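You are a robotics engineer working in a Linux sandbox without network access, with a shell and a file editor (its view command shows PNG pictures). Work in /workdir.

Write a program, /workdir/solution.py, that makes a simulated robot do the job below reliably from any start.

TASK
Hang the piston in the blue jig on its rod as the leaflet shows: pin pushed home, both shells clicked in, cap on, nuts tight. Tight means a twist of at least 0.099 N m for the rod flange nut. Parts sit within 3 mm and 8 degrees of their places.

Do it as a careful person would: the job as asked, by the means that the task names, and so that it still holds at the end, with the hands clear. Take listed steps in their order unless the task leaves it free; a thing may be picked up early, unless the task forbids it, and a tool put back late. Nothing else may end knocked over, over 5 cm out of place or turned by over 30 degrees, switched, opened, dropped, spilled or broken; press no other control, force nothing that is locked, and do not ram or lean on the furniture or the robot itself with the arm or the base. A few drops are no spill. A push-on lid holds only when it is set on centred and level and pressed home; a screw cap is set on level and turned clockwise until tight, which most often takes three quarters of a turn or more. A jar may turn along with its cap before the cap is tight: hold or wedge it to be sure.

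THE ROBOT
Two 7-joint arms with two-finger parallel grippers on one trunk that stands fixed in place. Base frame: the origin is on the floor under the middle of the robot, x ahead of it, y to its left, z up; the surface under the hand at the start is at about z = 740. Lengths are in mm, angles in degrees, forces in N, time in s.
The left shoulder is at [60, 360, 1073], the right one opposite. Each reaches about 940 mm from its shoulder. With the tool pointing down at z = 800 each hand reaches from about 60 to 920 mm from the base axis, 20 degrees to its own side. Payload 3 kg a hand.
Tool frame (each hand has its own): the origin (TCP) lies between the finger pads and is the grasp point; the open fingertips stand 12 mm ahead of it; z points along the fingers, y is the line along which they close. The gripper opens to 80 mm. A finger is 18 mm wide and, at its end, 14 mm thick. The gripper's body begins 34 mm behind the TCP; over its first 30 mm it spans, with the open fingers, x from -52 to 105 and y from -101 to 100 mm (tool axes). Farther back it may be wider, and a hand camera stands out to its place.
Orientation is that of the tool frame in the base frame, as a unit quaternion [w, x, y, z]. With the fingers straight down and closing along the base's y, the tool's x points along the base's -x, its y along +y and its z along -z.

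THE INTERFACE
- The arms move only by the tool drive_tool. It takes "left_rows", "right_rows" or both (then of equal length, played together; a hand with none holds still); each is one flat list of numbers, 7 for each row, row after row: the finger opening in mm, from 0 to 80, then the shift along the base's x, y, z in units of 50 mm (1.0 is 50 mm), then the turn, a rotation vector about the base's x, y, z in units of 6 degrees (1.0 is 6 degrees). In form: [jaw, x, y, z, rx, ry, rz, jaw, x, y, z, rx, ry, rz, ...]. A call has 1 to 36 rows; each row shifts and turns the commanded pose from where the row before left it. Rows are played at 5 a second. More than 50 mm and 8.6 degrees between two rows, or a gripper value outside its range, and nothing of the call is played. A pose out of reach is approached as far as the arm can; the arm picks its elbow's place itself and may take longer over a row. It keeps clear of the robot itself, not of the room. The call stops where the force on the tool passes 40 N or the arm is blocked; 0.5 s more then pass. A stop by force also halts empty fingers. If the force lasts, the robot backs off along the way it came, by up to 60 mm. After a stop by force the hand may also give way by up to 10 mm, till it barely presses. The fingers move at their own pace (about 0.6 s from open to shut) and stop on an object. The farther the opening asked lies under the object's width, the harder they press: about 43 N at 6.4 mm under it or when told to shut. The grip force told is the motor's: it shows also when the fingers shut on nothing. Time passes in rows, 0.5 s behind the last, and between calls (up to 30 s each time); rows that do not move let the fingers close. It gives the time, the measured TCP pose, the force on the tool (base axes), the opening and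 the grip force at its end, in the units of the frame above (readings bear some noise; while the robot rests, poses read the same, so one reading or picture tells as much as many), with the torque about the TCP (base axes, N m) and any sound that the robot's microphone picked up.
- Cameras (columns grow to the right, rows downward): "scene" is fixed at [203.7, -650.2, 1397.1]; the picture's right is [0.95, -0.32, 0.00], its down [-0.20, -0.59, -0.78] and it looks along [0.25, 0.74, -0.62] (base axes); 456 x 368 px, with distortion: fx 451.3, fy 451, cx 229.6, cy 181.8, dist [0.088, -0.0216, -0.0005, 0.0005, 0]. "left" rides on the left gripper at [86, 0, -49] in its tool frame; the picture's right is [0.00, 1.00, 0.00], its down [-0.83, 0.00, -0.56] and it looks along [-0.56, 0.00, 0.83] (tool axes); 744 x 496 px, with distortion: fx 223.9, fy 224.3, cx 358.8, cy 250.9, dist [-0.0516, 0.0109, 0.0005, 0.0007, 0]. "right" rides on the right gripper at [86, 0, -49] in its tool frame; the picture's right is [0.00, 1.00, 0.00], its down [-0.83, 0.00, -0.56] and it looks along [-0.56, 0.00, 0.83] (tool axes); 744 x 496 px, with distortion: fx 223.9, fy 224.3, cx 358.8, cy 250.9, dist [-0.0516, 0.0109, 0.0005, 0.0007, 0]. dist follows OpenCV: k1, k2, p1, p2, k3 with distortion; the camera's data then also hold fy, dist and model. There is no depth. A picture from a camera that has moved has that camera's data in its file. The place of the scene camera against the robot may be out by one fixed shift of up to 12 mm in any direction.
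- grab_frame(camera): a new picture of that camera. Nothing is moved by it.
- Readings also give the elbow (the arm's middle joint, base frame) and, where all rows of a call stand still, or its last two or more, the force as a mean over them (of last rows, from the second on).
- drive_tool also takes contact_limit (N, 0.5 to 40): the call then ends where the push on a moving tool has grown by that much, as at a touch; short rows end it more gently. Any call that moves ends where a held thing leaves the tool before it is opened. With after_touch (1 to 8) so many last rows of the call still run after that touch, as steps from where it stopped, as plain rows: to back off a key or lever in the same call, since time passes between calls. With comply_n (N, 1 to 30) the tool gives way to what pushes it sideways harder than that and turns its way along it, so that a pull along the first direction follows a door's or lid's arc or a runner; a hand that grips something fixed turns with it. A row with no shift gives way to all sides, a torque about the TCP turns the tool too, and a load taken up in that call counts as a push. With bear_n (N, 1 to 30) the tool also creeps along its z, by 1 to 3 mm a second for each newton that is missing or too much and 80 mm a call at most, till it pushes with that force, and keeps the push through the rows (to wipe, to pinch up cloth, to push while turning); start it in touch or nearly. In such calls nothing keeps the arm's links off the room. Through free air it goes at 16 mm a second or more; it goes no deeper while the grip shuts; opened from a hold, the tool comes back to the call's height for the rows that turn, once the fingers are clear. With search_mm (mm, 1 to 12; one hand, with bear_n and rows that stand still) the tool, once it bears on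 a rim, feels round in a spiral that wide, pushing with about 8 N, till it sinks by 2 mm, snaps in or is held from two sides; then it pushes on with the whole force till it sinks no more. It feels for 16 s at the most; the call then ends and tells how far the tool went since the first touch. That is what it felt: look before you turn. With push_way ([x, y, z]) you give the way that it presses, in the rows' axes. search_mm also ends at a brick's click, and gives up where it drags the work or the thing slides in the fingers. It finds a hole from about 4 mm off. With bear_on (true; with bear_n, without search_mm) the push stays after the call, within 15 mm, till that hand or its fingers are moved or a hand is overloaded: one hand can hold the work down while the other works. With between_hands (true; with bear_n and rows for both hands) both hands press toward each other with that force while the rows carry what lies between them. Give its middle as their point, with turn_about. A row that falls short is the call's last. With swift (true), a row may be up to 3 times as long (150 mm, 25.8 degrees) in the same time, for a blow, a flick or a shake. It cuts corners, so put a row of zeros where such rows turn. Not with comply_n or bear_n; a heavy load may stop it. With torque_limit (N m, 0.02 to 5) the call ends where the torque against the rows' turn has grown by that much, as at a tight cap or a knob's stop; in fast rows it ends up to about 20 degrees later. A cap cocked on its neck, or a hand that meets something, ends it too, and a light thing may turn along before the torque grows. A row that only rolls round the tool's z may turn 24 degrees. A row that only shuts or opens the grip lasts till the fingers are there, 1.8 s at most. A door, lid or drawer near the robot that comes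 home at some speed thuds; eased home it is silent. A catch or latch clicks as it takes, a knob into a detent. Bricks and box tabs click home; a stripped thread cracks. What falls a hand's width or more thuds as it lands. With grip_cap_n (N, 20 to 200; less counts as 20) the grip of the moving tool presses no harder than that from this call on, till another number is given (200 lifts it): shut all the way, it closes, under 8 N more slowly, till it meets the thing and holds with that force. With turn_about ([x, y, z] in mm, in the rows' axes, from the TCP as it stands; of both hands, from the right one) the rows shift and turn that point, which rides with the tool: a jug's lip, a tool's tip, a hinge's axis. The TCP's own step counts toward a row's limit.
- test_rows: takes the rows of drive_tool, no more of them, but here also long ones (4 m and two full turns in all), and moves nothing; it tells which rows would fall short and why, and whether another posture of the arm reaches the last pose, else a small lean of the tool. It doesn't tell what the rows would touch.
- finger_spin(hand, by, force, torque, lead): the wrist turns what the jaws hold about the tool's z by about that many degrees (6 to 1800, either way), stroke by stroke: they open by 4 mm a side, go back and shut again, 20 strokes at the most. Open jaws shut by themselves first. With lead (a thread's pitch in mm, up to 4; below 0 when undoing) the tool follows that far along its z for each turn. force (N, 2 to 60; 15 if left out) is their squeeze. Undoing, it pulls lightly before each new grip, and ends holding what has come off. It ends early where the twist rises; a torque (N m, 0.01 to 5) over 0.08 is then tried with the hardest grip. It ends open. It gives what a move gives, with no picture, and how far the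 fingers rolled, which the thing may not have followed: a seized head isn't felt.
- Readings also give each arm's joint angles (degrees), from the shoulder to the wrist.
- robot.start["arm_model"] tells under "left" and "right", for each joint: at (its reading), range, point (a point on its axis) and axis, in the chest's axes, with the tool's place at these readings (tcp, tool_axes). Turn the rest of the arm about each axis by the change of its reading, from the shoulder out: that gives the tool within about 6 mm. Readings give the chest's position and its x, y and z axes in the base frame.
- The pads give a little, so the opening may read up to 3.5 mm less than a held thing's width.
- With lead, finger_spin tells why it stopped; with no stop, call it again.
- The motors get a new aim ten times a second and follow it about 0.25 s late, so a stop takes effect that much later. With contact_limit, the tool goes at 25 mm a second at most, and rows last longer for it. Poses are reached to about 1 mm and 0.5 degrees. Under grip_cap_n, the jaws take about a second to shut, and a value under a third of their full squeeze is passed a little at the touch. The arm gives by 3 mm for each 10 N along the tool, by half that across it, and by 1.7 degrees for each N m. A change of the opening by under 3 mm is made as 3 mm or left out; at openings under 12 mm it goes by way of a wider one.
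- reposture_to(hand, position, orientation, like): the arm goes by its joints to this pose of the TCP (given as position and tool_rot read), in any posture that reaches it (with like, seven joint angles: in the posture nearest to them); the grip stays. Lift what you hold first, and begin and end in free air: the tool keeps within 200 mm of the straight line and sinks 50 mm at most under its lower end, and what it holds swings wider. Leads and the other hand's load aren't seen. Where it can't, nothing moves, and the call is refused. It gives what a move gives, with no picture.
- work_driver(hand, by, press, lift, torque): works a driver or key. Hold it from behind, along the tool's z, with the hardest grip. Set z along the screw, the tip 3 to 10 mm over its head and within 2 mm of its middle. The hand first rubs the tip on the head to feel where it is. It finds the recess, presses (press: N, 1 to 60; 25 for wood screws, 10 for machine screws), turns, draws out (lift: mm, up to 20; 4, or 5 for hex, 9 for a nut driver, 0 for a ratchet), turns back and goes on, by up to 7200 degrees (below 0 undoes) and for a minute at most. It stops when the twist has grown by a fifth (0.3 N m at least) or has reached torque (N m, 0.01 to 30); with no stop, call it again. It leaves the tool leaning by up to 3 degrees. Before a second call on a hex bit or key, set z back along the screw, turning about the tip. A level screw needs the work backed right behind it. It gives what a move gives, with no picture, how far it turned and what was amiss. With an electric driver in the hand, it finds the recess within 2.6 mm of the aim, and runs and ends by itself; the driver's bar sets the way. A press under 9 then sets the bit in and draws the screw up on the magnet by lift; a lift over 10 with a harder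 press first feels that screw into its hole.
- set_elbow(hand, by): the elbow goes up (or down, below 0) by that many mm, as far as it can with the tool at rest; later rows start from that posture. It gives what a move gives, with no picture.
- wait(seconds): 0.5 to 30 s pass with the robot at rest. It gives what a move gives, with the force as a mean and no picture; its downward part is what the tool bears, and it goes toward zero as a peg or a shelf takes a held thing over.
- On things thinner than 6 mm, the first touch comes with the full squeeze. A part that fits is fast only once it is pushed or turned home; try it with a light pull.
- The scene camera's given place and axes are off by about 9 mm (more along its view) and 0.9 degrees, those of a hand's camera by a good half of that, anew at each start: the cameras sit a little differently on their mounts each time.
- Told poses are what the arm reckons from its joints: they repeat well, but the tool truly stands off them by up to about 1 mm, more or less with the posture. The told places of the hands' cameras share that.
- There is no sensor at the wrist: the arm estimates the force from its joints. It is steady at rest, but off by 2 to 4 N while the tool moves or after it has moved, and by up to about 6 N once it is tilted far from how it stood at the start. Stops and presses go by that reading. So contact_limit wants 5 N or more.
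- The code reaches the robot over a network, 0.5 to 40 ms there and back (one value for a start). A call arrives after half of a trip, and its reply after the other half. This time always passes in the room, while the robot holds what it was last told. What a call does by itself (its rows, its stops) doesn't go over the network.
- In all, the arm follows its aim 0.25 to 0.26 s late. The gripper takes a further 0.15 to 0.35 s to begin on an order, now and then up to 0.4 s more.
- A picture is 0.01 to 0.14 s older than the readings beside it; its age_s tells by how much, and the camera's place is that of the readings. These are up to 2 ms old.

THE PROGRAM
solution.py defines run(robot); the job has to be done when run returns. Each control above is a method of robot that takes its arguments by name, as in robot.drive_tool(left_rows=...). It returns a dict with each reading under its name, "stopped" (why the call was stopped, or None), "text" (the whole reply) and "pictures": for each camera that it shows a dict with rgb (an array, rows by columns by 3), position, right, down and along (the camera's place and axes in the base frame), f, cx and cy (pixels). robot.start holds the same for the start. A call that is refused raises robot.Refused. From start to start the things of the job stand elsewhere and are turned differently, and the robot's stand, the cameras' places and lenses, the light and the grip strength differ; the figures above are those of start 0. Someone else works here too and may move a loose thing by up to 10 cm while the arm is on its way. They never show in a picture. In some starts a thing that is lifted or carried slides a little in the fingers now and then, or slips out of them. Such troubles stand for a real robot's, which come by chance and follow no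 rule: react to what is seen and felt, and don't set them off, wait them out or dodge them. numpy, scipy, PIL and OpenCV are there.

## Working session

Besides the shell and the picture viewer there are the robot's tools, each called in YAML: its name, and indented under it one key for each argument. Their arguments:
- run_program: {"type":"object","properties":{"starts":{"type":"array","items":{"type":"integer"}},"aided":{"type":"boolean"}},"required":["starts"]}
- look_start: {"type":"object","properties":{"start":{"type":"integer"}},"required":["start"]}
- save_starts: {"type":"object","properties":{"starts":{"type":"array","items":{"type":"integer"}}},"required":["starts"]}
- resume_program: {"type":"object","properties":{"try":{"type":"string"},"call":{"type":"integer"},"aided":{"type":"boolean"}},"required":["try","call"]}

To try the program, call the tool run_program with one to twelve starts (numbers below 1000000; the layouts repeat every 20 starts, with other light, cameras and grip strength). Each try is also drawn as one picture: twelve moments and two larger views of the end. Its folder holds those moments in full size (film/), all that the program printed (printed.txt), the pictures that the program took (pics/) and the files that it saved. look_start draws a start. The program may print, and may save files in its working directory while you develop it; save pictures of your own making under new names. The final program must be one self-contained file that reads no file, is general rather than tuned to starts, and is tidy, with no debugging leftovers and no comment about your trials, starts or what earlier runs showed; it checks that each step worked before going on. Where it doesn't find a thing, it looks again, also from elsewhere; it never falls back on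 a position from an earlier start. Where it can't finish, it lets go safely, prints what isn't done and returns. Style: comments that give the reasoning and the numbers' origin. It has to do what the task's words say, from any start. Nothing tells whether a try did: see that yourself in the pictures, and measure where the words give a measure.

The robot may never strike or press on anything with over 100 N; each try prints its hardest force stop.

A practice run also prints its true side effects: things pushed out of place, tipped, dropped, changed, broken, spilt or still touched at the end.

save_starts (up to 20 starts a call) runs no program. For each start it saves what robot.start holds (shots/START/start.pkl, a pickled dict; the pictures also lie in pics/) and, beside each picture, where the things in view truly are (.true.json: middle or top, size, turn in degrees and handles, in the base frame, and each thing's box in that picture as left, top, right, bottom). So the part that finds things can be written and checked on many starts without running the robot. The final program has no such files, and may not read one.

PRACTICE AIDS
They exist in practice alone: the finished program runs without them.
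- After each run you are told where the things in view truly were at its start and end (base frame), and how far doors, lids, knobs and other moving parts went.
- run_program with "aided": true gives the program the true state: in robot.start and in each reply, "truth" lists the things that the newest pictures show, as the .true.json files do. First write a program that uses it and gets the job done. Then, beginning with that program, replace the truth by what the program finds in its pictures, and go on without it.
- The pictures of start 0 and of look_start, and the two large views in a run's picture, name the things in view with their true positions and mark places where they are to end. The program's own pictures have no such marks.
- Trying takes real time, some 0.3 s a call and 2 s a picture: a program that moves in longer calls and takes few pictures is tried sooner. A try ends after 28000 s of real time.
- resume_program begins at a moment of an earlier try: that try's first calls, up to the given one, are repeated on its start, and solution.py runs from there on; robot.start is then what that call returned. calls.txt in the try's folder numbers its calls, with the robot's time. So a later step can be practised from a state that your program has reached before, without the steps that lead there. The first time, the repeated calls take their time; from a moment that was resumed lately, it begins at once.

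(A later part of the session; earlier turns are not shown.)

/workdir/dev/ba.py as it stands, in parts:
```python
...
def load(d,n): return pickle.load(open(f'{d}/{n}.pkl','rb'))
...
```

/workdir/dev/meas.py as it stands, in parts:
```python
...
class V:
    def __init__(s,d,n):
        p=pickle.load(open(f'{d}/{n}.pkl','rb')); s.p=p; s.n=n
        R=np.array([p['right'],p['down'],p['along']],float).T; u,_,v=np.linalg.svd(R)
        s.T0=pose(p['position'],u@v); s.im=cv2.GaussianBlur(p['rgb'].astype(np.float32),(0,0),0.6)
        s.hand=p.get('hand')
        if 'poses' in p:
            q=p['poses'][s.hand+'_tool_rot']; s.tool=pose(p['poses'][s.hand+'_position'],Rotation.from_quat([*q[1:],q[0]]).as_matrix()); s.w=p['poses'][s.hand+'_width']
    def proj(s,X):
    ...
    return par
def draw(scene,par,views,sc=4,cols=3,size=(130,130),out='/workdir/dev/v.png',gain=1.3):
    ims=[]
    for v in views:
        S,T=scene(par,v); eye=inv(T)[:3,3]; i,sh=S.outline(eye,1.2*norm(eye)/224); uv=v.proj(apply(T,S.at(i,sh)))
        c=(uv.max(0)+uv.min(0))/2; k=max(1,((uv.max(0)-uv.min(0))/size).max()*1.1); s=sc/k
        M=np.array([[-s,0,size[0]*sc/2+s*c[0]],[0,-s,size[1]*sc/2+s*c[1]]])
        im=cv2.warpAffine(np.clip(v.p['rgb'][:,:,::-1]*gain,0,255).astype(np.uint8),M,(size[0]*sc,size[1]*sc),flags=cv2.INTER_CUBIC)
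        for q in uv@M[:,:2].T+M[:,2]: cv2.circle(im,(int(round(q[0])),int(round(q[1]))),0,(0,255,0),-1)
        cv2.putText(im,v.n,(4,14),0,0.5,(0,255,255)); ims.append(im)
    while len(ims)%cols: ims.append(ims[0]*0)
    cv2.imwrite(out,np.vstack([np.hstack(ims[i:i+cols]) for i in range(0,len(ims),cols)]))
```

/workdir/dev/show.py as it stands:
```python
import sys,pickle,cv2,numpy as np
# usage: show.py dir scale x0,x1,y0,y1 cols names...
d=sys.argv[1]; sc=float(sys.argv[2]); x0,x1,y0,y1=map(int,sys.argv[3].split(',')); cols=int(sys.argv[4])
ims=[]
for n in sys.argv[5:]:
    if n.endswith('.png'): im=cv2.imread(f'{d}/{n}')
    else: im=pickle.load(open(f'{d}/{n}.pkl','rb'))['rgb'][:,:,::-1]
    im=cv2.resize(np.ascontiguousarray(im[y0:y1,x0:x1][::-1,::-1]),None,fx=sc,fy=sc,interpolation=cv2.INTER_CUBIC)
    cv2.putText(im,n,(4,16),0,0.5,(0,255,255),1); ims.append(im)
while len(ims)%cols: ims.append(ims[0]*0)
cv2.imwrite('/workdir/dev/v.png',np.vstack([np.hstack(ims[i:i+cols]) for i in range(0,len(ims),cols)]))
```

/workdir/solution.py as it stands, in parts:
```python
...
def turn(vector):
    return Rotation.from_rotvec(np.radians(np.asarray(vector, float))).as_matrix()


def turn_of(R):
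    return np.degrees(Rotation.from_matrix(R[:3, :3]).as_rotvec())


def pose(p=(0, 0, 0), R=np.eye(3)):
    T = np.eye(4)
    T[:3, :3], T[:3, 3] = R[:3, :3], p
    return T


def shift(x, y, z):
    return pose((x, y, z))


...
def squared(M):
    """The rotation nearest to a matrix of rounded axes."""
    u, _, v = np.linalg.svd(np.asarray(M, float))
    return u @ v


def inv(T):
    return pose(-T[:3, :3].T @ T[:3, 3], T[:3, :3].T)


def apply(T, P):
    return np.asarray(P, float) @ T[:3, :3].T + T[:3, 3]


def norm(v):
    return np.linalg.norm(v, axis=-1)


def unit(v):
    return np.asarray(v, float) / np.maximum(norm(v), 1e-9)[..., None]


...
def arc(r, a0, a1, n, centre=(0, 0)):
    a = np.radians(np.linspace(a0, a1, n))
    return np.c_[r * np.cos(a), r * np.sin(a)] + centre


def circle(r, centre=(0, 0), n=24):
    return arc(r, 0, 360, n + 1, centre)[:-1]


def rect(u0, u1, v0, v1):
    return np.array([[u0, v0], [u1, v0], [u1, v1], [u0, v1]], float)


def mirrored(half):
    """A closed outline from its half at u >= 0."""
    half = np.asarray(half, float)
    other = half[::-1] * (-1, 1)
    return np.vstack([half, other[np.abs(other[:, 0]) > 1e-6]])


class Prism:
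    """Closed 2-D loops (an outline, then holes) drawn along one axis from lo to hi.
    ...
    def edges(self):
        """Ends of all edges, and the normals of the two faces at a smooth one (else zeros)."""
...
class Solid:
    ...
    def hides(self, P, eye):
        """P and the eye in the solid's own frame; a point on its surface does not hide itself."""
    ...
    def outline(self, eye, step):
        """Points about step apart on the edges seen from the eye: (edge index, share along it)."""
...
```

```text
start 7: the program ran to its end; ended at 28 s after 24 calls; force stops 0; side effects: none; picture: runs/006_start7/film.png
truly, at the start (base frame, mm): short connecting rod middle [428.0, 124.0, 751.0], turned -173.0 degrees; short wrist pin middle [581.0, -165.0, 757.0], turned -80.0 degrees; rod cap middle [604.0, 34.0, 754.0], turned -76.0 degrees; copper bearing shell middle [517.0, -89.0, 749.0], turned 87.0 degrees; silver bearing shell middle [431.0, -161.0, 749.0], turned -68.0 degrees; rod flange nut middle [301.0, -154.0, 746.0], turned 7.0 degrees; rod flange nut middle [445.0, -118.0, 746.0], turned 153.0 degrees; new piston middle [500.0, 0.0, 779.0], turned -180.0 degrees; shell board middle [588.0, -205.0, 751.0], turned -170.0 degrees; scrap tray middle [530.0, -430.0, 755.0], turned -90.0 degrees; leaflet middle [784.0, -10.0, 873.0], turned -85.0 degrees; wear plate middle [350.0, -545.0, 743.0], turned -90.0 degrees
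truly, at the end (base frame, mm): short connecting rod middle [428.0, 124.0, 751.0], turned -173.0 degrees; short wrist pin middle [581.0, -165.0, 757.0], turned -80.0 degrees; rod cap middle [604.0, 34.0, 754.0], turned -76.0 degrees; copper bearing shell middle [517.0, -89.0, 749.0], turned 87.0 degrees; silver bearing shell middle [431.0, -161.0, 749.0], turned -68.0 degrees; rod flange nut middle [301.0, -154.0, 746.0], turned 7.0 degrees; rod flange nut middle [445.0, -118.0, 746.0], turned 153.0 degrees; shell board middle [588.0, -205.0, 751.0], turned -170.0 degrees; new piston middle [500.0, 0.0, 779.0], turned -180.0 degrees; leaflet middle [784.0, -10.0, 873.0], turned -85.0 degrees; scrap tray middle [530.0, -430.0, 755.0], turned -90.0 degrees
mv r [380.8, -379.3, 1080.0] err [0.8, 0.7, 0.0] 0.2 F [-2.5, -1.3, 1.0] M [0.13, -0.31, -0.14] w 80.0 0.0 J [0, -42, -3, 156, -2, 67, -1] t 2.3  
mv l [583.6, 80.4, 1095.9] err [-0.5, 0.4, 1.4] 0.3 F [-0.9, 0.7, -0.7] M [-0.19, -0.15, -0.03] w 80.0 0.0 J [20, 19, 6, 87, 7, 92, 25] t 4.4  
mv l [454.8, 49.6, 942.8] err [0.7, -0.4, -1.7] 0.2 F [-1.3, 0.6, 1.7] M [-0.09, -0.19, 0.16] w 80.0 0.0 J [25, 11, 10, 123, 10, 63, 29] t 6.7  
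mv l [454.1, 200.4, 944.5] err [0.0, 0.4, -0.0] 0.4 F [-0.7, 1.0, 1.4] M [-0.19, -0.21, 0.03] w 80.0 0.1 J [16, 0, 3, 136, 8, 63, 15] t 8.1  
mv l [551.3, 153.9, 944.5] err [-0.7, -0.6, -0.0] 0.5 F [-1.4, 0.0, -0.6] M [-0.04, -0.13, 0.07] w 80.0 0.1 J [19, 16, 8, 116, -14, 67, -26] t 10.2  
mv l [500.6, 16.5, 949.9] err [0.2, 0.3, 0.7] 0.4 F [-0.4, -0.3, 1.4] M [-0.07, 0.05, 0.13] w 80.0 0.0 J [28, 17, 17, 115, -30, 64, -48] t 12.3  
mv l [554.4, 66.7, 970.2] err [-0.1, -0.3, -0.8] 0.4 F [-0.3, -0.9, -1.6] M [0.1, -0.21, 0.02] w 80.0 0.0 J [21, 11, 10, 120, -3, 49, 3] t 15.1  
mv l [379.4, 379.5, 1080.2] err [-0.6, -0.5, 0.2] 0.5 F [1.1, -0.5, 1.5] M [0.06, -0.05, 0.03] w 80.0 0.1 J [4, -43, -7, 156, -5, 67, 1] t 17.5  
mv r [452.5, -110.2, 944.5] err [-1.6, -0.2, -0.0] 0.3 F [-1.1, -1.8, 0.8] M [0.28, -0.03, -0.26] w 80.0 0.1 J [14, 6, 15, 129, 9, 63, 24] t 20.1  
mv r [453.9, -260.7, 945.4] err [-0.2, -0.7, 0.9] 0.2 F [-0.2, 0.7, 1.5] M [0.02, -0.05, 0.01] w 80.0 0.0 J [5, -2, 7, 139, 5, 63, 9] t 21.5  
mv r [552.9, -214.0, 944.4] err [0.9, 0.5, -0.1] 0.7 F [-0.9, -0.9, 0.7] M [-0.04, -0.27, -0.01] w 80.0 0.1 J [9, 12, 12, 120, -17, 64, -30] t 23.7  
mv r [500.4, -75.2, 948.8] err [-0.0, 1.0, -0.4] 0.3 F [-1.5, -2.9, 3.1] M [0.34, -0.23, 0.17] w 80.0 0.1 J [19, 11, 21, 124, -32, 59, -50] t 25.6  
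mv r [554.2, -127.9, 971.6] err [-0.3, -0.9, 0.6] 0.4 F [-0.4, -1.5, 0.3] M [0.12, 0.08, -0.07] w 80.0 0.0 J [12, 7, 14, 126, -2, 47, -3] t 28.4

start 8: the program ran to its end; ended at 30 s after 24 calls; force stops 0; side effects: none; picture: runs/006_start8/film.png
truly, at the start (base frame, mm): short connecting rod middle [618.0, 209.0, 751.0], turned -164.0 degrees; short wrist pin middle [693.0, -170.0, 757.0], turned -94.0 degrees; rod cap middle [553.0, 25.0, 754.0], turned 88.0 degrees; copper bearing shell middle [542.0, -203.0, 749.0], turned 170.0 degrees; silver bearing shell middle [527.0, -39.0, 749.0], turned 115.0 degrees; rod flange nut middle [739.0, 40.0, 746.0], turned 95.0 degrees; rod flange nut middle [499.0, -189.0, 746.0], turned 178.0 degrees; new piston middle [650.0, 0.0, 779.0], turned -180.0 degrees; shell board middle [690.0, -210.0, 751.0], turned 176.0 degrees; scrap tray middle [680.0, -430.0, 755.0], turned -90.0 degrees
truly, at the end (base frame, mm): short connecting rod middle [618.0, 209.0, 751.0], turned -164.0 degrees; short wrist pin middle [693.0, -170.0, 757.0], turned -94.0 degrees; rod cap middle [553.0, 25.0, 754.0], turned 88.0 degrees; copper bearing shell middle [542.0, -203.0, 749.0], turned 170.0 degrees; silver bearing shell middle [527.0, -39.0, 749.0], turned 115.0 degrees; rod flange nut middle [739.0, 40.0, 746.0], turned 95.0 degrees; rod flange nut middle [499.0, -189.0, 746.0], turned 178.0 degrees; shell board middle [690.0, -210.0, 751.0], turned 176.0 degrees; new piston middle [650.0, 0.0, 779.0], turned -180.0 degrees; leaflet middle [953.0, -72.0, 873.0], turned -97.0 degrees; scrap tray middle [680.0, -430.0, 755.0], turned -90.0 degrees
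mv r [380.2, -378.9, 1079.9] err [0.2, 1.1, -0.1] 0.0 F [0.0, 1.0, -1.1] M [-0.14, 0.14, -0.16] w 80.0 0.0 J [2, -43, -5, 156, -3, 67, 0] t 2.8  
mv l [583.6, 80.3, 1094.1] err [-0.5, 0.3, -0.4] 0.1 F [1.3, -0.5, -0.2] M [0.04, 0.12, -0.02] w 80.0 0.1 J [17, 19, 10, 87, 6, 92, 26] t 4.2  
mv l [604.3, 49.5, 945.4] err [0.2, -0.5, 0.9] 0.3 F [-1.3, -1.7, 0.2] M [0.08, -0.13, -0.15] w 80.0 0.0 J [19, 32, 10, 90, 4, 76, 26] t 5.7  
mv l [603.6, 199.6, 944.1] err [-0.5, -0.4, -0.4] 0.2 F [-0.8, -2.8, -0.7] M [0.21, -0.04, -0.23] w 80.0 0.2 J [10, 22, 6, 105, 4, 72, 14] t 7.1  
mv l [702.1, 155.3, 944.9] err [0.1, 0.8, 0.4] 0.5 F [0.6, -1.3, 0.0] M [0.1, 0.03, 0.03] w 80.0 0.1 J [14, 40, 10, 78, -19, 80, -31] t 9.3  
mv l [651.0, 15.8, 948.8] err [0.6, -0.4, -0.4] 0.2 F [0.4, -0.6, 0.3] M [0.09, 0.05, 0.06] w 80.0 0.0 J [23, 36, 17, 86, -36, 72, -57] t 11.3  
mv l [704.7, 67.3, 971.2] err [0.2, 0.3, 0.2] 0.3 F [-0.5, -1.5, -1.3] M [0.06, -0.11, 0.01] w 80.0 0.1 J [16, 34, 11, 85, -7, 62, -2] t 14.1  
mv l [379.9, 379.8, 1079.9] err [-0.1, -0.2, -0.1] 0.6 F [0.2, -0.8, -0.7] M [0.18, -0.06, -0.03] w 80.0 0.2 J [-2, -43, -2, 156, -1, 67, -3] t 17.0  
mv r [604.1, -111.7, 946.1] err [0.0, -1.7, 1.6] 0.2 F [-0.8, 2.0, -1.4] M [-0.23, 0.1, -0.07] w 80.0 0.0 J [15, 27, 9, 98, 4, 74, 21] t 20.1  
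mv r [603.6, -259.3, 943.4] err [-0.5, 0.7, -1.1] 0.5 F [-1.1, -0.1, 0.5] M [-0.16, -0.19, -0.03] w 80.0 0.0 J [6, 20, 4, 108, 2, 71, 9] t 22.4  
mv r [702.3, -214.0, 944.0] err [0.3, 0.5, -0.5] 0.3 F [-1.8, 1.5, 0.8] M [-0.18, -0.18, 0.13] w 80.0 0.0 J [9, 36, 9, 84, -19, 77, -35] t 24.6  
mv r [651.3, -76.3, 948.9] err [0.9, -0.1, -0.3] 0.5 F [-0.3, 0.7, -1.3] M [-0.12, -0.27, -0.1] w 80.0 0.1 J [18, 30, 16, 96, -36, 66, -59] t 26.6  
mv r [703.4, -127.2, 969.9] err [-1.1, -0.2, -1.1] 0.3 F [0.1, 1.4, -1.5] M [-0.22, 0.14, -0.12] w 80.0 0.1 J [11, 30, 11, 92, -6, 59, -6] t 30.2

start 9: the program crashed; ended at 0 s after 1 calls; force stops 0; side effects: none; picture: runs/006_start9/film.png
truly, at the start (base frame, mm): short connecting rod middle [598.0, 123.0, 751.0], turned 166.0 degrees; short wrist pin middle [617.0, -122.0, 757.0], turned -93.0 degrees; rod cap middle [501.0, -24.0, 754.0], turned 2.0 degrees; copper bearing shell middle [697.0, -161.0, 749.0], turned 159.0 degrees; silver bearing shell middle [446.0, -138.0, 749.0], turned 51.0 degrees; rod flange nut middle [455.0, -1.0, 746.0], turned -5.0 degrees; rod flange nut middle [381.0, -27.0, 746.0], turned -49.0 degrees; new piston middle [600.0, 0.0, 779.0], turned -180.0 degrees; shell board middle [615.0, -162.0, 751.0], turned 177.0 degrees; scrap tray middle [630.0, -430.0, 755.0], turned -90.0 degrees
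truly, at the end (base frame, mm): short connecting rod middle [598.0, 123.0, 751.0], turned 166.0 degrees; short wrist pin middle [617.0, -122.0, 757.0], turned -93.0 degrees; rod cap middle [501.0, -24.0, 754.0], turned 2.0 degrees; copper bearing shell middle [697.0, -161.0, 749.0], turned 159.0 degrees; silver bearing shell middle [446.0, -138.0, 749.0], turned 51.0 degrees; rod flange nut middle [455.0, -1.0, 746.0], turned -5.0 degrees; rod flange nut middle [381.0, -27.0, 746.0], turned -49.0 degrees; new piston middle [600.0, 0.0, 779.0], turned -180.0 degrees; shell board middle [615.0, -162.0, 751.0], turned 177.0 degrees; scrap tray middle [630.0, -430.0, 755.0], turned -90.0 degrees
Traceback (most recent call last):
  File "solution.py", line 300, in run
    b.move('right',park['right'],step=45)
    ~~~~~~^^^^^^^^^^^^^^^^^^^^^^^^^^^^^^^
  File "solution.py", line 272, in move
    s.last=s.r.drive_tool(**{h+'_rows':flat(rows[i:i+36])},**kw)
           ~~~~~~~~~~~~~~^^^^^^^^^^^^^^^^^^^^^^^^^^^^^^^^^^^^^^^
Refused: 80.1 is not a number from 0 to 80

start 11: the program ran to its end; ended at 30 s after 24 calls; force stops 0; side effects: none; picture: runs/006_start11/film.png
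truly, at the start (base frame, mm): short connecting rod middle [517.0, 167.0, 751.0], turned -164.0 degrees; short wrist pin middle [602.0, -152.0, 757.0], turned -95.0 degrees; rod cap middle [541.0, -53.0, 754.0], turned -170.0 degrees; copper bearing shell middle [818.0, -7.0, 749.0], turned -165.0 degrees; silver bearing shell middle [696.0, -149.0, 749.0], turned -61.0 degrees; rod flange nut middle [470.0, -279.0, 746.0], turned -104.0 degrees; rod flange nut middle [494.0, 54.0, 746.0], turned 77.0 degrees; shell board middle [598.0, -192.0, 751.0], turned 175.0 degrees; new piston middle [650.0, 0.0, 779.0], turned -180.0 degrees; scrap tray middle [680.0, -430.0, 755.0], turned -90.0 degrees; leaflet middle [970.0, 19.0, 873.0], turned -91.0 degrees
truly, at the end (base frame, mm): short connecting rod middle [517.0, 167.0, 751.0], turned -164.0 degrees; short wrist pin middle [602.0, -152.0, 757.0], turned -95.0 degrees; rod cap middle [541.0, -53.0, 754.0], turned -170.0 degrees; copper bearing shell middle [818.0, -7.0, 749.0], turned -165.0 degrees; silver bearing shell middle [696.0, -149.0, 749.0], turned -61.0 degrees; rod flange nut middle [470.0, -279.0, 746.0], turned -104.0 degrees; rod flange nut middle [494.0, 54.0, 746.0], turned 77.0 degrees; new piston middle [650.0, 0.0, 779.0], turned -180.0 degrees; shell board middle [598.0, -192.0, 751.0], turned 175.0 degrees; leaflet middle [970.0, 19.0, 873.0], turned -91.0 degrees; scrap tray middle [680.0, -430.0, 755.0], turned -90.0 degrees
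mv r [380.2, -379.3, 1078.4] err [0.2, 0.7, -1.6] 0.3 F [-0.1, 0.8, -0.5] M [0.02, -0.01, -0.04] w 79.9 0.0 J [1, -43, -4, 156, -3, 66, -1] t 2.2  
mv l [583.4, 79.7, 1095.9] err [-0.7, -0.3, 1.4] 0.2 F [-0.8, 0.9, 1.0] M [-0.24, -0.08, -0.04] w 79.9 0.0 J [16, 19, 11, 87, 5, 92, 26] t 3.9  
mv l [604.6, 50.4, 943.8] err [0.5, 0.4, -0.7] 0.2 F [-1.7, -0.9, 1.8] M [-0.01, -0.17, -0.15] w 79.9 0.1 J [18, 32, 11, 90, 4, 76, 27] t 5.2  
mv l [604.0, 200.1, 944.4] err [-0.1, 0.1, -0.1] 0.1 F [-1.1, -0.4, 0.2] M [-0.01, -0.11, -0.07] w 79.9 0.0 J [9, 22, 7, 105, 3, 72, 14] t 6.6  
mv l [702.9, 154.0, 944.8] err [0.9, -0.5, 0.3] 0.2 F [-0.1, -0.4, 0.6] M [-0.05, 0.01, -0.1] w 79.9 0.1 J [13, 40, 11, 77, -20, 80, -31] t 8.9  
mv l [650.1, 17.1, 949.6] err [-0.3, 0.9, 0.4] 0.1 F [-0.6, -2.2, 0.2] M [0.2, 0.05, -0.06] w 79.9 0.1 J [22, 36, 18, 86, -36, 72, -57] t 10.9  
mv l [704.3, 66.1, 970.2] err [-0.2, -0.9, -0.8] 0.5 F [-1.9, -1.0, 1.3] M [-0.06, -0.02, -0.07] w 79.9 0.0 J [15, 34, 12, 85, -8, 61, -1] t 13.7  
mv l [378.9, 379.6, 1079.8] err [-1.1, -0.4, -0.2] 0.3 F [0.2, -1.6, 1.0] M [0.17, 0.03, -0.04] w 79.9 0.0 J [-2, -43, -1, 156, -1, 67, -3] t 16.6  
mv r [604.0, -111.8, 945.6] err [-0.1, -1.8, 1.1] 0.2 F [-0.6, 0.8, -0.7] M [0.0, -0.15, -0.01] w 79.9 0.1 J [14, 27, 10, 98, 4, 74, 22] t 19.6  
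mv r [604.7, -257.9, 943.4] err [0.6, 2.1, -1.1] 0.1 F [-1.2, -0.6, 0.1] M [0.27, -0.05, 0.04] w 79.9 0.0 J [5, 21, 5, 108, 2, 72, 9] t 21.8  
mv r [702.0, -215.7, 944.9] err [-0.0, -1.2, 0.4] 0.3 F [-0.5, 0.8, -0.5] M [0.06, -0.19, 0.07] w 79.9 0.0 J [9, 35, 10, 85, -20, 76, -35] t 24.7  
mv r [650.0, -76.9, 949.1] err [-0.4, -0.7, -0.1] 0.1 F [0.4, -1.7, -0.6] M [0.28, -0.07, 0.15] w 79.9 0.1 J [17, 30, 17, 96, -36, 66, -59] t 26.6  
mv r [704.7, -127.1, 970.9] err [0.2, -0.1, -0.1] 0.4 F [-0.5, 0.1, 0.3] M [0.15, -0.07, 0.11] w 79.9 0.0 J [10, 30, 11, 92, -7, 59, -6] t 30.1

start 12: the program ran to its end; ended at 28 s after 24 calls; force stops 0; side effects: none; picture: runs/006_start12/film.png
truly, at the start (base frame, mm): short connecting rod middle [465.0, 39.0, 751.0], turned -172.0 degrees; short wrist pin middle [532.0, -267.0, 757.0], turned -91.0 degrees; rod cap middle [534.0, 141.0, 754.0], turned -3.0 degrees; copper bearing shell middle [488.0, -373.0, 754.0], turned -148.0 degrees; silver bearing shell middle [613.0, -177.0, 749.0], turned 99.0 degrees; rod flange nut middle [739.0, -375.0, 746.0], turned 9.0 degrees; rod flange nut middle [422.0, -90.0, 746.0], turned -164.0 degrees; shell board middle [531.0, -307.0, 751.0], turned 179.0 degrees; scrap tray middle [630.0, -530.0, 755.0], turned -90.0 degrees; new piston middle [600.0, -100.0, 779.0], turned -180.0 degrees; leaflet middle [825.0, -46.0, 873.0], turned -97.0 degrees
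truly, at the end (base frame, mm): short connecting rod middle [465.0, 39.0, 751.0], turned -172.0 degrees; short wrist pin middle [532.0, -267.0, 757.0], turned -91.0 degrees; rod cap middle [534.0, 141.0, 754.0], turned -3.0 degrees; copper bearing shell middle [488.0, -373.0, 754.0], turned -148.0 degrees; silver bearing shell middle [613.0, -177.0, 749.0], turned 99.0 degrees; rod flange nut middle [739.0, -375.0, 746.0], turned 9.0 degrees; rod flange nut middle [422.0, -90.0, 746.0], turned -164.0 degrees; new piston middle [600.0, -100.0, 779.0], turned -180.0 degrees; shell board middle [531.0, -307.0, 751.0], turned 179.0 degrees; leaflet middle [825.0, -46.0, 873.0], turned -97.0 degrees; scrap tray middle [630.0, -530.0, 755.0], turned -90.0 degrees
mv r [381.5, -380.3, 1079.8] err [1.5, -0.3, -0.2] 0.0 F [-1.1, 0.8, -0.1] M [-0.23, -0.12, -0.01] w 79.9 0.2 J [-2, -42, -2, 156, -1, 67, -2] t 2.3  
mv l [583.6, 79.7, 1094.6] err [-0.5, -0.3, 0.1] 0.2 F [0.5, -0.7, -1.0] M [0.16, 0.13, 0.04] w 79.9 0.0 J [16, 20, 11, 87, 5, 92, 26] t 3.9  
mv l [554.4, -49.8, 943.9] err [0.3, 0.2, -0.6] 0.2 F [0.4, -0.8, -0.9] M [0.21, 0.08, 0.11] w 79.9 0.0 J [25, 34, 14, 88, 4, 75, 36] t 5.4  
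mv l [553.7, 100.3, 945.5] err [-0.4, 0.3, 1.0] 0.5 F [0.5, -1.5, -0.4] M [0.19, 0.05, 0.03] w 79.9 0.0 J [15, 20, 11, 109, 6, 69, 23] t 6.7  
mv l [651.8, 54.8, 944.0] err [-0.2, 0.3, -0.5] 0.2 F [0.6, -0.3, 0.0] M [0.04, 0.2, 0.03] w 79.9 0.1 J [20, 40, 14, 78, -19, 82, -22] t 8.8  
mv l [601.6, -83.6, 949.1] err [1.2, 0.2, -0.1] 0.3 F [0.9, 0.4, 0.1] M [-0.1, 0.22, 0.07] w 79.9 0.1 J [31, 43, 20, 75, -36, 79, -50] t 10.8  
mv l [654.3, -33.4, 971.4] err [-0.2, -0.4, 0.4] 0.4 F [1.1, 0.1, 0.0] M [0.02, 0.01, 0.04] w 79.9 0.0 J [22, 35, 15, 84, -9, 62, 9] t 13.6  
mv l [380.4, 379.9, 1081.5] err [0.4, -0.1, 1.5] 0.4 F [-0.2, -0.3, -0.2] M [0.14, 0.09, -0.02] w 79.9 0.1 J [-1, -43, -3, 155, -2, 67, -2] t 17.3  
mv r [554.1, -209.8, 943.7] err [0.0, 0.2, -0.8] 0.1 F [-2.0, 0.4, 1.1] M [-0.24, -0.06, 0.04] w 79.9 0.0 J [7, 14, 9, 117, 3, 68, 14] t 19.4  
mv r [553.1, -359.7, 945.9] err [-1.0, 0.3, 1.4] 0.1 F [-1.7, 0.7, 1.0] M [-0.2, -0.12, -0.1] w 79.9 0.0 J [-2, 11, 2, 121, 0, 68, 0] t 21.5  
mv r [651.7, -315.1, 944.5] err [-0.3, -0.6, -0.0] 0.4 F [-1.4, 0.5, 0.7] M [-0.16, -0.06, 0.02] w 79.9 0.1 J [2, 23, 8, 105, -20, 67, -40] t 23.6  
mv r [600.8, -177.0, 949.4] err [0.4, -0.8, 0.2] 0.4 F [-1.6, 0.6, -1.0] M [-0.19, -0.1, 0.02] w 79.9 0.1 J [9, 15, 16, 119, -36, 55, -62] t 25.6  
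mv r [654.4, -225.7, 971.5] err [-0.1, 1.3, 0.5] 0.5 F [-1.8, 1.9, 1.3] M [-0.36, 0.05, -0.03] w 79.9 0.1 J [3, 17, 10, 112, -4, 52, -14] t 28.3
```

```bash
ls /workdir/runs
```

```text
002_start0
003_start0
004_start0
005_start0
006_start0
006_start1
006_start11
006_start12
006_start2
006_start3
006_start4
006_start5
006_start6
006_start7
006_start8
006_start9
```

```bash
cd /workdir
cat > src/b_models.py <<'E'

# ---------------------------------------------------------------------------------------------
# The things of the job. Sizes in mm, measured in close pictures from several sides.
# In each part's frame x runs along its bore and z points up as it is fitted.
# ---------------------------------------------------------------------------------------------

BORE_HEIGHT = 44.0      # the piston's pin bore over the bench
ROD_LENGTH = 112.0      # small end to big end, centre to centre
SADDLE = 22.5           # radius of the big end's bore, and of the shells' backs
LINING = 20.4           # a shell's inner radius
STUD_Y, STUD_LENGTH = 30.0, 38.5
CAP_HEIGHT, NUT_HEIGHT, PIN_LENGTH = 28.0, 12.0, 56.0
BOSS_FACE = 30.0        # from the piston's axis to the outer faces of its bosses


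def jig_solid():
    """Origin on the bench under the piston's axis."""
    post = np.array([[39.7, 10], [49, 10], [49, 151.8], [43, 151.8], [39.7, 147.7]])
    return Solid(Prism(2, 1.5, 10, rect(-55.1, 55.1, -65.1, 65.1)),
                 Prism(0, -8, 8, post), Prism(0, -8, 8, post * (-1, 1)),
                 Prism(2, 10, 18, circle(38.3, n=20), drawn=False))


def piston_solid():
    """Crown down; origin in the middle of the pin bore."""
    boss = np.vstack([arc(14.3, 0, 180, 11), [[-16, -16], [16, -16]]]), circle(9.2, n=20)
    skirt = np.vstack([arc(36, 44.3, 135.7, 9), arc(32.3, 135.7, 44.3, 9)])
    webs = [Prism(2, -16, 14, rect(x - 1.5, x + 1.5, y - 6, y + 6), drawn=False)
            for x in (-23.5, 23.5) for y in (-20, 20)]
    return Solid(Prism(0, 12, BOSS_FACE, *boss), Prism(0, -BOSS_FACE, -12, *boss),
                 Prism(2, -16, 22, skirt), Prism(2, -16, 22, -skirt),
                 Prism(2, -32, -15, circle(36, n=20), drawn=False), *webs)


def rod_solid():
    """Origin in the small end."""
    top = ROD_LENGTH
    fork = mirrored(np.vstack([arc(SADDLE, -90, 0, 7, (0, top)), [
        [38.5, top], [38.5, top - 20], [21.3, top - 26.7], [11.3, top - 42]]]))
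    flange = np.array([[11.3, top - 42], [8.1, 11], [5.6, 12.3], [8.8, top - 42]])
    web = mirrored([[10, top - 42], [7, 11.5]])
    studs = [Prism(2, top, top + STUD_LENGTH - 1, circle(3.8, (0, y), 16))
             for y in (-STUD_Y, STUD_Y)]
    return Solid(Prism(0, -11, 11, fork), Prism(0, -10.7, 10.7, circle(13.5), circle(9.3)),
                 Prism(0, -7, 7, flange), Prism(0, -7, 7, flange * (-1, 1)),
                 Prism(0, -2, 2, web, drawn=False), *studs)


def cap_solid():
    """Origin in the middle of its joint face."""
    side = mirrored(np.vstack([arc(SADDLE, 90, 0, 7), [[38.5, 0], [38.5, CAP_HEIGHT]]]))
    holes = [Prism(2, z - 0.01, z + 0.01, circle(4.7, (0, y), 16))
             for y in (-STUD_Y, STUD_Y) for z in (0, CAP_HEIGHT)]
    return Solid(Prism(0, -11, 11, side), *holes)


def shell_solid():
    """Origin on its axis, hollow side up."""
    return Solid(Prism(0, -9, 9, np.vstack([arc(SADDLE - 0.1, -179, -1, 13),
                                            arc(LINING, -1, -179, 13)])))


def board_solid():
    """Origin on the bench under its middle; two V cradles for the shells at its -y end."""
    wedge = np.array([[4, 8], [26, 8], [26, 22]])
    return Solid(Prism(2, 0.5, 8, rect(-40, 40, -75, 75)),
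                 *[Prism(0, x - 5, x + 5, wedge * (s, 1) + (CRADLE_Y, 0))
                   for x in (-CRADLE_X, CRADLE_X) for s in (-1, 1)])


CRADLE_X, CRADLE_Y = 22.0, -35.0
CRADLE_Z = 32.1         # a shell's axis when its back touches both wedges
JIG, PISTON, ROD, CAP = jig_solid(), piston_solid(), rod_solid(), cap_solid()
SHELL, BOARD = shell_solid(), board_solid()
PIN = Solid(Prism(0, -27.7, 27.7, circle(8.9), circle(5.3)))
# Origin in the middle of the flange's face; the flats that face y are 13 mm apart.
NUT = Solid(Prism(2, 1.5, NUT_HEIGHT, circle(7.4, n=6), circle(3.7, n=16)),
            Prism(2, 0, 1.5, circle(7.6, n=16), circle(3.7, n=16)))


def finger_outline(opening):
    """One finger's outline in the tool's (y, z)."""
    return np.array([[0, 12.2], [13.6, 12.2], [14.4, -6], [25.5, -22], [25.5, -34],
                     [9.5, -34], [9.5, -21], [17, -21], [7.5, -6], [0, -6]]) + (opening / 2, 0)


def hand_solid(opening, grown=0.0):
    """The fingers and the gripper's body in the tool frame, as things that hide others."""
    finger = finger_outline(opening)
    return Solid(*[Prism(0, -9.3 - grown, 9.3 + grown, finger * (s, 1), drawn=False)
                   for s in (-1, 1)],
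                 Prism(2, -100, -33, rect(-25, 25, -104, 104), drawn=False))
E
cat > src/d_vision.py <<'E'

# ---------------------------------------------------------------------------------------------
# Pictures, and fitting the solids' edges to them
# ---------------------------------------------------------------------------------------------


class View:
    """One picture of a hand camera. The mount's error (shared, 4 x 4) is applied on use."""

    def __init__(self, picture, tool, opening, mount):
        axes = np.array([picture[k] for k in ("right", "down", "along")], float).T
        self.told = pose(picture["position"], squared(axes))
        self.tool, self.opening, self.mount = tool, opening, mount
        self.focal = np.array([picture["f"], picture.get("fy", picture["f"])])
        self.middle = np.array([picture["cx"], picture["cy"]])
        self.dist = np.array(picture.get("dist", np.zeros(5)), float)
        rgb = picture["rgb"].astype(np.float32)
        # A common brightness, so that one scale of edge strength serves every exposure.
        self.rgb = cv2.GaussianBlur(rgb * (125 / max(np.percentile(rgb, 75), 30)), (0, 0), 0.6)
        self.size = np.array(rgb.shape[1::-1])
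        self.hand = hand_solid(opening)
        self.clear = None

    @property
    def camera(self):
        return self.told @ self.mount.T

    def pixels(self, X):
        """Where points in the camera's frame appear."""
        z = np.maximum(X[..., 2], 1e-3)
        x, y = np.clip(X[..., 0] / z, -3, 3), np.clip(X[..., 1] / z, -3, 3)
        k1, k2, p1, p2, k3 = self.dist
        r = x * x + y * y
        g = 1 + r * (k1 + r * (k2 + r * k3))
        bent = np.stack([x * g + 2 * p1 * x * y + p2 * (r + 2 * x * x),
                         y * g + p1 * (r + 2 * y * y) + 2 * p2 * x * y], -1)
        return bent * self.focal + self.middle

    def project(self, P):
        return self.pixels(apply(inv(self.camera), P))

    def inside(self, uv, margin=5):
        return ((uv > margin) & (uv < self.size - 1 - margin)).all(-1)

    def sample(self, uv, image=None):
        uv = uv.astype(np.float32)
        return cv2.remap(self.rgb if image is None else image, uv[..., 0], uv[..., 1],
                         cv2.INTER_LINEAR, borderMode=cv2.BORDER_REPLICATE)

    def edge_near(self, uv, normal, reach):
        """Offset along the normal and strength of the likeliest edge within reach pixels."""
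        at = np.arange(-reach - 1, reach + 1.01, 0.5)
        line = uv[:, None] + at[:, None] * normal[:, None]
        aside = (normal[:, ::-1] * (1, -1))[:, None]
        profile = sum(self.sample(line + k * aside) for k in (-1, 0, 1)) / 3
        slope = norm(profile[:, 2:] - profile[:, :-2])
        left, mid, right = slope[:, :-2], slope[:, 1:-1], slope[:, 2:]
        merit = ((mid > left) & (mid >= right)) * np.sqrt(mid)
        merit = merit * np.exp(-(at[2:-2] / reach) ** 2)
        best = np.arange(len(uv)), merit.argmax(1)
        a, b, c = left[best], mid[best], right[best]
        offset = at[2:-2][best[1]] + 0.25 * (a - c) / np.minimum(a - 2 * b + c, -1e-6)
        return np.clip(offset, -reach, reach), b * (merit[best] > 0)


class Body:
    """A pose to be fitted, with a solid that shows it.

    The prior says how far it is expected from `home`: three shifts and three turns in the axes
    `frame` (a rotation, default the base's), about the point `pivot` of the solid. None fixes it.
    A held body's pose is in the frame of the tool of the view at hand.
    """

    def __init__(self, solid, T, prior=None, frame=np.eye(3), pivot=(0, 0, 0), held=False):
        self.solid, self.T, self.home, self.held = solid, T.copy(), T.copy(), held
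        self.prior = None if prior is None else np.array(prior, float)
        self.frame, self.pivot = frame[:3, :3], np.array(pivot, float)
        self.score, self.seen, self.spread = 0.0, 0, np.zeros((6, 6))

    def placed(self, view):
        return view.tool @ self.T if self.held else self.T

    def offset(self):
        moved = apply(self.T, self.pivot) - apply(self.home, self.pivot)
        turned = turn_of(self.T[:3, :3] @ self.home[:3, :3].T)
        return np.r_[moved @ self.frame, turned @ self.frame]

    def step(self, d):
        centre = apply(self.T, self.pivot)
        self.T = pose(centre + self.frame @ d[:3], turn(self.frame @ d[3:])) @ pose(-centre) @ self.T


def edge_points(body, view, others, spacing=1.6):
    """The body's edge points (and directions) in its own frame that this view should show."""
    T, eye = body.placed(view), view.camera[:3, 3]
    own_eye, solid = apply(inv(T), eye), body.solid
    step = spacing * norm(own_eye - solid.a.mean(0)) / view.focal[0]
    i, share = solid.outline(own_eye, step)
    P, along = solid.at(i, share), unit(solid.b[i] - solid.a[i])
    W = apply(T, P)
    keep = view.inside(view.project(W))
    # An edge that points at the eye is only a dot in the picture.
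    keep &= np.abs((along * unit(own_eye - P)).sum(1)) < 0.96
    screens = [(b.solid, b.placed(view)) for b in others if b is not body]
    if solid.prisms:
        screens.append((view.hand, view.tool))
    for screen, at in screens:
        j = np.flatnonzero(keep)
        back = inv(at)
        keep[j] = ~screen.hides(apply(back, W[j]), apply(back, eye))
    return P[keep], along[keep]


def match_edges(body, view, others, reach):
    """Edge points of the body with the picture's edges nearest to them."""
    P, along = edge_points(body, view, others)
    if len(P) < 3:
        return None
    T = body.placed(view)
    uv = view.project(apply(T, P))
    normal = unit(view.project(apply(T, P + 0.1 * along)) - uv)[:, ::-1] * (1, -1)
    offset, strength = view.edge_near(uv, normal, reach)
    # Grain gives slopes of about 2 a pixel; from 14 on an edge counts in full.
    return P, uv + normal * offset[:, None], normal, np.clip((strength - 2.5) / 11.5, 0, 1)


def fit(bodies, views, reaches=(5, 3, 2, 1.5), screens=(), mounts=()):
    """Move the bodies (and camera mounts) till their edges lie on the pictures' edges.

    Leaves in each body its score (the share of its edge found within a pixel), how many edge
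    points were in view, and its covariance.
    """
    free = [b for b in (*bodies, *mounts) if b.prior is not None]
    slot = {id(b): slice(6 * k, 6 * k + 6) for k, b in enumerate(free)}
    everything = (*bodies, *screens)
    for reach in reaches:
        matches = [(b, v, m) for b in bodies for v in views
                   for m in [match_edges(b, v, everything, reach)] if m]
        for _ in range(3):
            H, g = np.zeros((6 * len(free),) * 2), np.zeros(6 * len(free))
            for b in bodies:
                b.score, b.seen = 0.0, 0
            for b, v, (P, uv, normal, weight) in matches:
                T, camera = b.placed(v), v.camera
                W = apply(T, P)
                X = apply(inv(camera), W)
                now = v.pixels(X)
                miss = ((now - uv) * normal).sum(1)
                slope = np.stack([((v.pixels(X + d) - now) * normal).sum(1)
                                  for d in np.eye(3) * 0.05], 1) / 0.05
                b.score += float((weight * np.exp(-(miss / 0.9) ** 2)).sum())
                b.seen += len(P)
                J = np.zeros((len(P), len(g)))
                world = slope @ camera[:3, :3].T
                if id(b) in slot:
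                    axes = v.tool[:3, :3] @ b.frame if b.held else b.frame
                    lever = np.radians(np.cross(W - apply(T, b.pivot), world))
                    J[:, slot[id(b)]] = np.c_[world @ axes, lever @ axes]
                if id(v.mount) in slot:
                    axes = v.mount.T[:3, :3].T
                    lever = np.radians(np.cross(X, slope))
                    J[:, slot[id(v.mount)]] = -np.c_[slope @ axes, lever @ axes]
                # Neighbouring points err together, so each counts as if good to a pixel only.
                w = weight / (1 + (miss / (0.3 * reach)) ** 2)
                H += (J.T * w) @ J
                g += J.T @ (w * miss)
            for b in free:
                s = slot[id(b)]
                H[s, s] += np.diag(b.prior ** -2)
                g[s] += b.offset() / b.prior ** 2
            spread = np.linalg.inv(H)
            for b in free:
                s = slot[id(b)]
                b.step(-(spread @ g)[s])
                b.spread = spread[s, s]
    for b in bodies:
        b.score /= max(b.seen, 1)
    return bodies[0]


class Lines(Solid):
    """Bare edges that hide nothing."""

    def __init__(self, ends):
        self.prisms = ()
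        self.a, self.b = np.array(ends, float).transpose(1, 0, 2)
        self.n1 = self.n2 = np.zeros_like(self.a)
E
cat > dev/common.py <<'E'
import sys,pickle,glob,json,time,os
G={}
def build(*extra):
    fs=sorted(glob.glob('/workdir/src/*.py'))
    return ''.join(open(f).read() for f in fs)
for f in sorted(glob.glob('/workdir/src/*.py')): exec(compile(open(f).read(),f,'exec'),globals())
np.set_printoptions(suppress=True,precision=2,linewidth=170)
def newmount(): return Body(None,np.eye(4),[6,6,6,.7,.7,.7])
def loadview(d,n,mounts):
    p=pickle.load(open(f'{d}/{n}.pkl','rb')); h=p['hand']; q=p['poses'][h+'_tool_rot']
    v=View(p,pose(p['poses'][h+'_position'],Rotation.from_quat([*q[1:],q[0]]).as_matrix()),p['poses'][h+'_width'],mounts[h]); v.n=n; v.raw=p['rgb']; return v
def truth(s):
    T={}
    for c in ['scene','right','left']:
        for t in json.load(open(f'/workdir/shots/{s%20}/pics/000_{c}.true.json'))['things']: T.setdefault((t['name'],tuple(t['centre'])),t)
    return list(T.values())
def draw(items,cols=3,size=(500,400),out='/workdir/dev/v.png',gain=1.3,maxs=7):
    # items: (view, bodies[, title])
    ims=[]
    for it in items:
        v,bs=it[:2]
        uvs=[v.project(apply(b.placed(v),edge_points(b,v,bs,2.0)[0])) for b in bs]
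        uv=np.vstack([u for u in uvs]+[np.zeros((0,2))])
        if len(uv)==0: uv=np.array([[0,0],v.size])
        c=(uv.max(0)+uv.min(0))/2; s=min(maxs,(np.array(size)/((uv.max(0)-uv.min(0))*1.15+10)).min())
        M=np.array([[-s,0,size[0]/2+s*c[0]],[0,-s,size[1]/2+s*c[1]]])
        im=cv2.warpAffine(np.clip(v.rgb[:,:,::-1]*gain,0,255).astype(np.uint8),M,size,flags=cv2.INTER_CUBIC)
        for u,col in zip(uvs,[(0,255,0),(0,0,255),(255,255,0),(255,0,255),(0,255,255)]*5):
            for q in u@M[:,:2].T+M[:,2]: cv2.rectangle(im,(int(round(q[0])),int(round(q[1]))),(int(round(q[0]))+(s>3),int(round(q[1]))+(s>3)),col,-1)
        cv2.putText(im,str(it[2]) if len(it)>2 else getattr(v,'n',''),(4,14),0,0.5,(0,255,255)); ims.append(im)
    while len(ims)%cols: ims.append(ims[0]*0)
    cv2.imwrite(out,np.vstack([np.hstack(ims[i:i+cols]) for i in range(0,len(ims),cols)]))
E
cat > dev/t_cal.py <<'E'
from common import *
out={}
for s in (0,1,2,3,4,5,7,8,11,12):
    d=f'runs/006_start{s}'; M={h:newmount() for h in('left','right')}
    P=[t for t in truth(s) if t['name']=='new piston'][0]['centre']
    for h in M:
        vs=[loadview(d,h[0]+str(i),M) for i in range(5)]
        t=time.time()
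        jig=Body(JIG,shift(P[0],P[1],740),[10,10,3,.1,.1,1]); pis=Body(PISTON,shift(P[0],P[1],784),[10,10,3,.1,.1,2])
        fit([jig],vs,(14,10,7,5),screens=[pis],mounts=[M[h]])
        pis=Body(PISTON,jig.T@shift(0,0,44),[3,3,3,.1,.1,2])
        fit([jig,pis],vs,(3,2,1.5),mounts=[M[h]])
        rel=np.array([np.r_[(inv(v.tool)@v.told)[:3,3]] for v in vs])
        print(s,h[0],M[h].offset(),'sd',np.sqrt(np.diag(M[h].spread))[:4],'jig',jig.offset()[[0,1,2,5]],'pis',pis.offset()[[0,1,2,5]],'%.2f %.2f %.1fs'%(jig.score,pis.score,time.time()-t),rel.std(0).max().round(2))
        out[s,h]=(M[h].T,jig.T)
pickle.dump(out,open('dev/cal0.pkl','wb'))
E
python3 dev/t_cal.py
```

```text
0 l [-0.85  3.7  -0.3  -0.04  0.09  0.59] sd [0.16 0.2  0.2  0.04] jig [ 0.63 -0.03 -0.01  0.03] pis [ 0.18 -0.04 -0.21 -0.21] 0.74 0.64 0.5s 0.21
0 r [ -3.49   6.59 -11.     0.54   0.49   0.02] sd [0.25 0.27 0.28 0.05] jig [ 0.72  0.03  0.68 -0.03] pis [ 1.42 -0.44 -3.05  0.21] 0.58 0.53 0.4s 0.47
1 l [ -1.83  -2.21 -11.14   0.12  -0.51   0.06] sd [0.17 0.2  0.2  0.04] jig [ 0.46 -0.02 -0.44  0.06] pis [ 0.3  -0.1  -0.65 -0.25] 0.74 0.67 0.5s 0.2
1 r [ 1.82  2.19 12.39  0.48 -0.15  0.41] sd [0.17 0.19 0.21 0.04] jig [ 1.33 -0.87 -1.74 -0.11] pis [ 0.51  0.18 -0.85  0.08] 0.67 0.70 0.5s 0.38
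2 l [-1.19 -5.84 -0.95  0.08 -0.38  0.23] sd [0.17 0.2  0.23 0.04] jig [-0.07 -0.1  -0.45 -0.17] pis [ 0.32  0.05 -0.84 -0.08] 0.60 0.58 0.5s 0.18
2 r [-4.08 -2.17 10.74  0.31 -0.08 -0.06] sd [0.23 0.27 0.25 0.05] jig [-0.69 -1.33 -1.21  0.1 ] pis [-0.05 -0.78  2.69  0.12] 0.59 0.56 0.5s 0.5
3 l [ 2.48  5.16 11.41 -0.04 -0.06  0.04] sd [0.14 0.17 0.18 0.04] jig [ 1.15  1.23 -3.06  0.25] pis [ 0.2   0.07 -0.29 -0.23] 0.70 0.66 0.5s 0.27
3 r [-0.74  4.66 -8.42  0.47 -0.13  0.45] sd [0.22 0.24 0.24 0.05] jig [-0.11  0.37 -0.13 -0.04] pis [ 0.92  0.27 -4.23  0.11] 0.69 0.68 0.4s 0.25
4 l [-5.08  0.19 -6.59 -0.09  0.13  0.13] sd [0.18 0.24 0.53 0.05] jig [0.24 0.14 1.36 0.05] pis [ 0.22 -0.01  0.02 -0.18] 0.70 0.60 0.5s 0.24
4 r [-7.24 -0.4   4.53 -0.19  0.2  -0.26] sd [0.19 0.22 0.24 0.04] jig [ 0.37 -0.19 -0.8   0.01] pis [ 0.7  -0.16 -0.97  0.16] 0.59 0.55 0.5s 0.44
5 l [-3.21  5.89  6.93 -0.52  0.14 -0.64] sd [0.25 0.22 0.26 0.05] jig [ 2.49  0.34 -6.27  0.3 ] pis [-1.07  0.08 -0.74 -0.09] 0.54 0.49 0.5s 0.23
5 r [ 3.16 -5.55  4.9  -0.05 -0.47  0.48] sd [0.19 0.2  0.23 0.04] jig [-0.47  0.04 -2.92 -0.09] pis [ 0.2   0.72 -2.06 -0.03] 0.71 0.71 0.5s 0.35
7 l [  1.84   2.7  -12.9    0.28  -0.72  -0.44] sd [0.18 0.21 0.21 0.04] jig [ 0.11 -0.07 -0.23 -0.03] pis [ 0.22 -0.2  -0.68 -0.11] 0.74 0.70 0.5s 0.2
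7 r [ 0.85  1.21  4.33  0.8   0.12 -0.  ] sd [0.18 0.19 0.22 0.04] jig [ 1.26  0.14 -1.01  0.05] pis [ 0.4   0.04 -0.93  0.18] 0.68 0.70 0.5s 0.42
8 l [ 4.47  3.72  3.   -0.34 -0.54 -0.04] sd [0.14 0.19 0.19 0.04] jig [-0.04 -0.42 -2.48 -0.08] pis [-0.05 -0.22 -0.56 -0.14] 0.74 0.70 0.5s 0.23
8 r [ 2.68  4.37 -2.81  0.23  0.07 -0.06] sd [0.2  0.22 0.24 0.04] jig [-1.08  0.39 -1.04  0.  ] pis [ 0.18  0.35 -1.25  0.39] 0.67 0.70 0.5s 0.47
11 l [-3.81  0.78 -7.17  0.08  0.06 -0.2 ] sd [0.19 0.23 0.23 0.05] jig [ 0.15  0.6   4.27 -0.27] pis [0.47 0.1  0.93 0.15] 0.59 0.47 0.5s 0.27
11 r [-2.39  0.91 -1.76 -0.47 -0.18  0.09] sd [0.2  0.21 0.23 0.04] jig [ 0.03  1.22 -0.1   0.  ] pis [ 0.22  0.52 -1.56  0.13] 0.71 0.71 0.5s 0.4
12 l [ -4.2    1.35 -10.62  -0.14   0.48   0.03] sd [0.17 0.19 0.2  0.04] jig [ 0.73 -0.44  0.44  0.07] pis [ 0.27 -0.2  -0.92  0.01] 0.76 0.70 0.5s 0.24
12 r [ 5.19  1.7   3.31 -0.19 -0.62 -0.33] sd [0.2  0.2  0.23 0.04] jig [-0.37 -1.11  1.24 -0.1 ] pis [ 0.39 -0.01 -0.96  0.27] 0.66 0.69 0.5s 0.4
```

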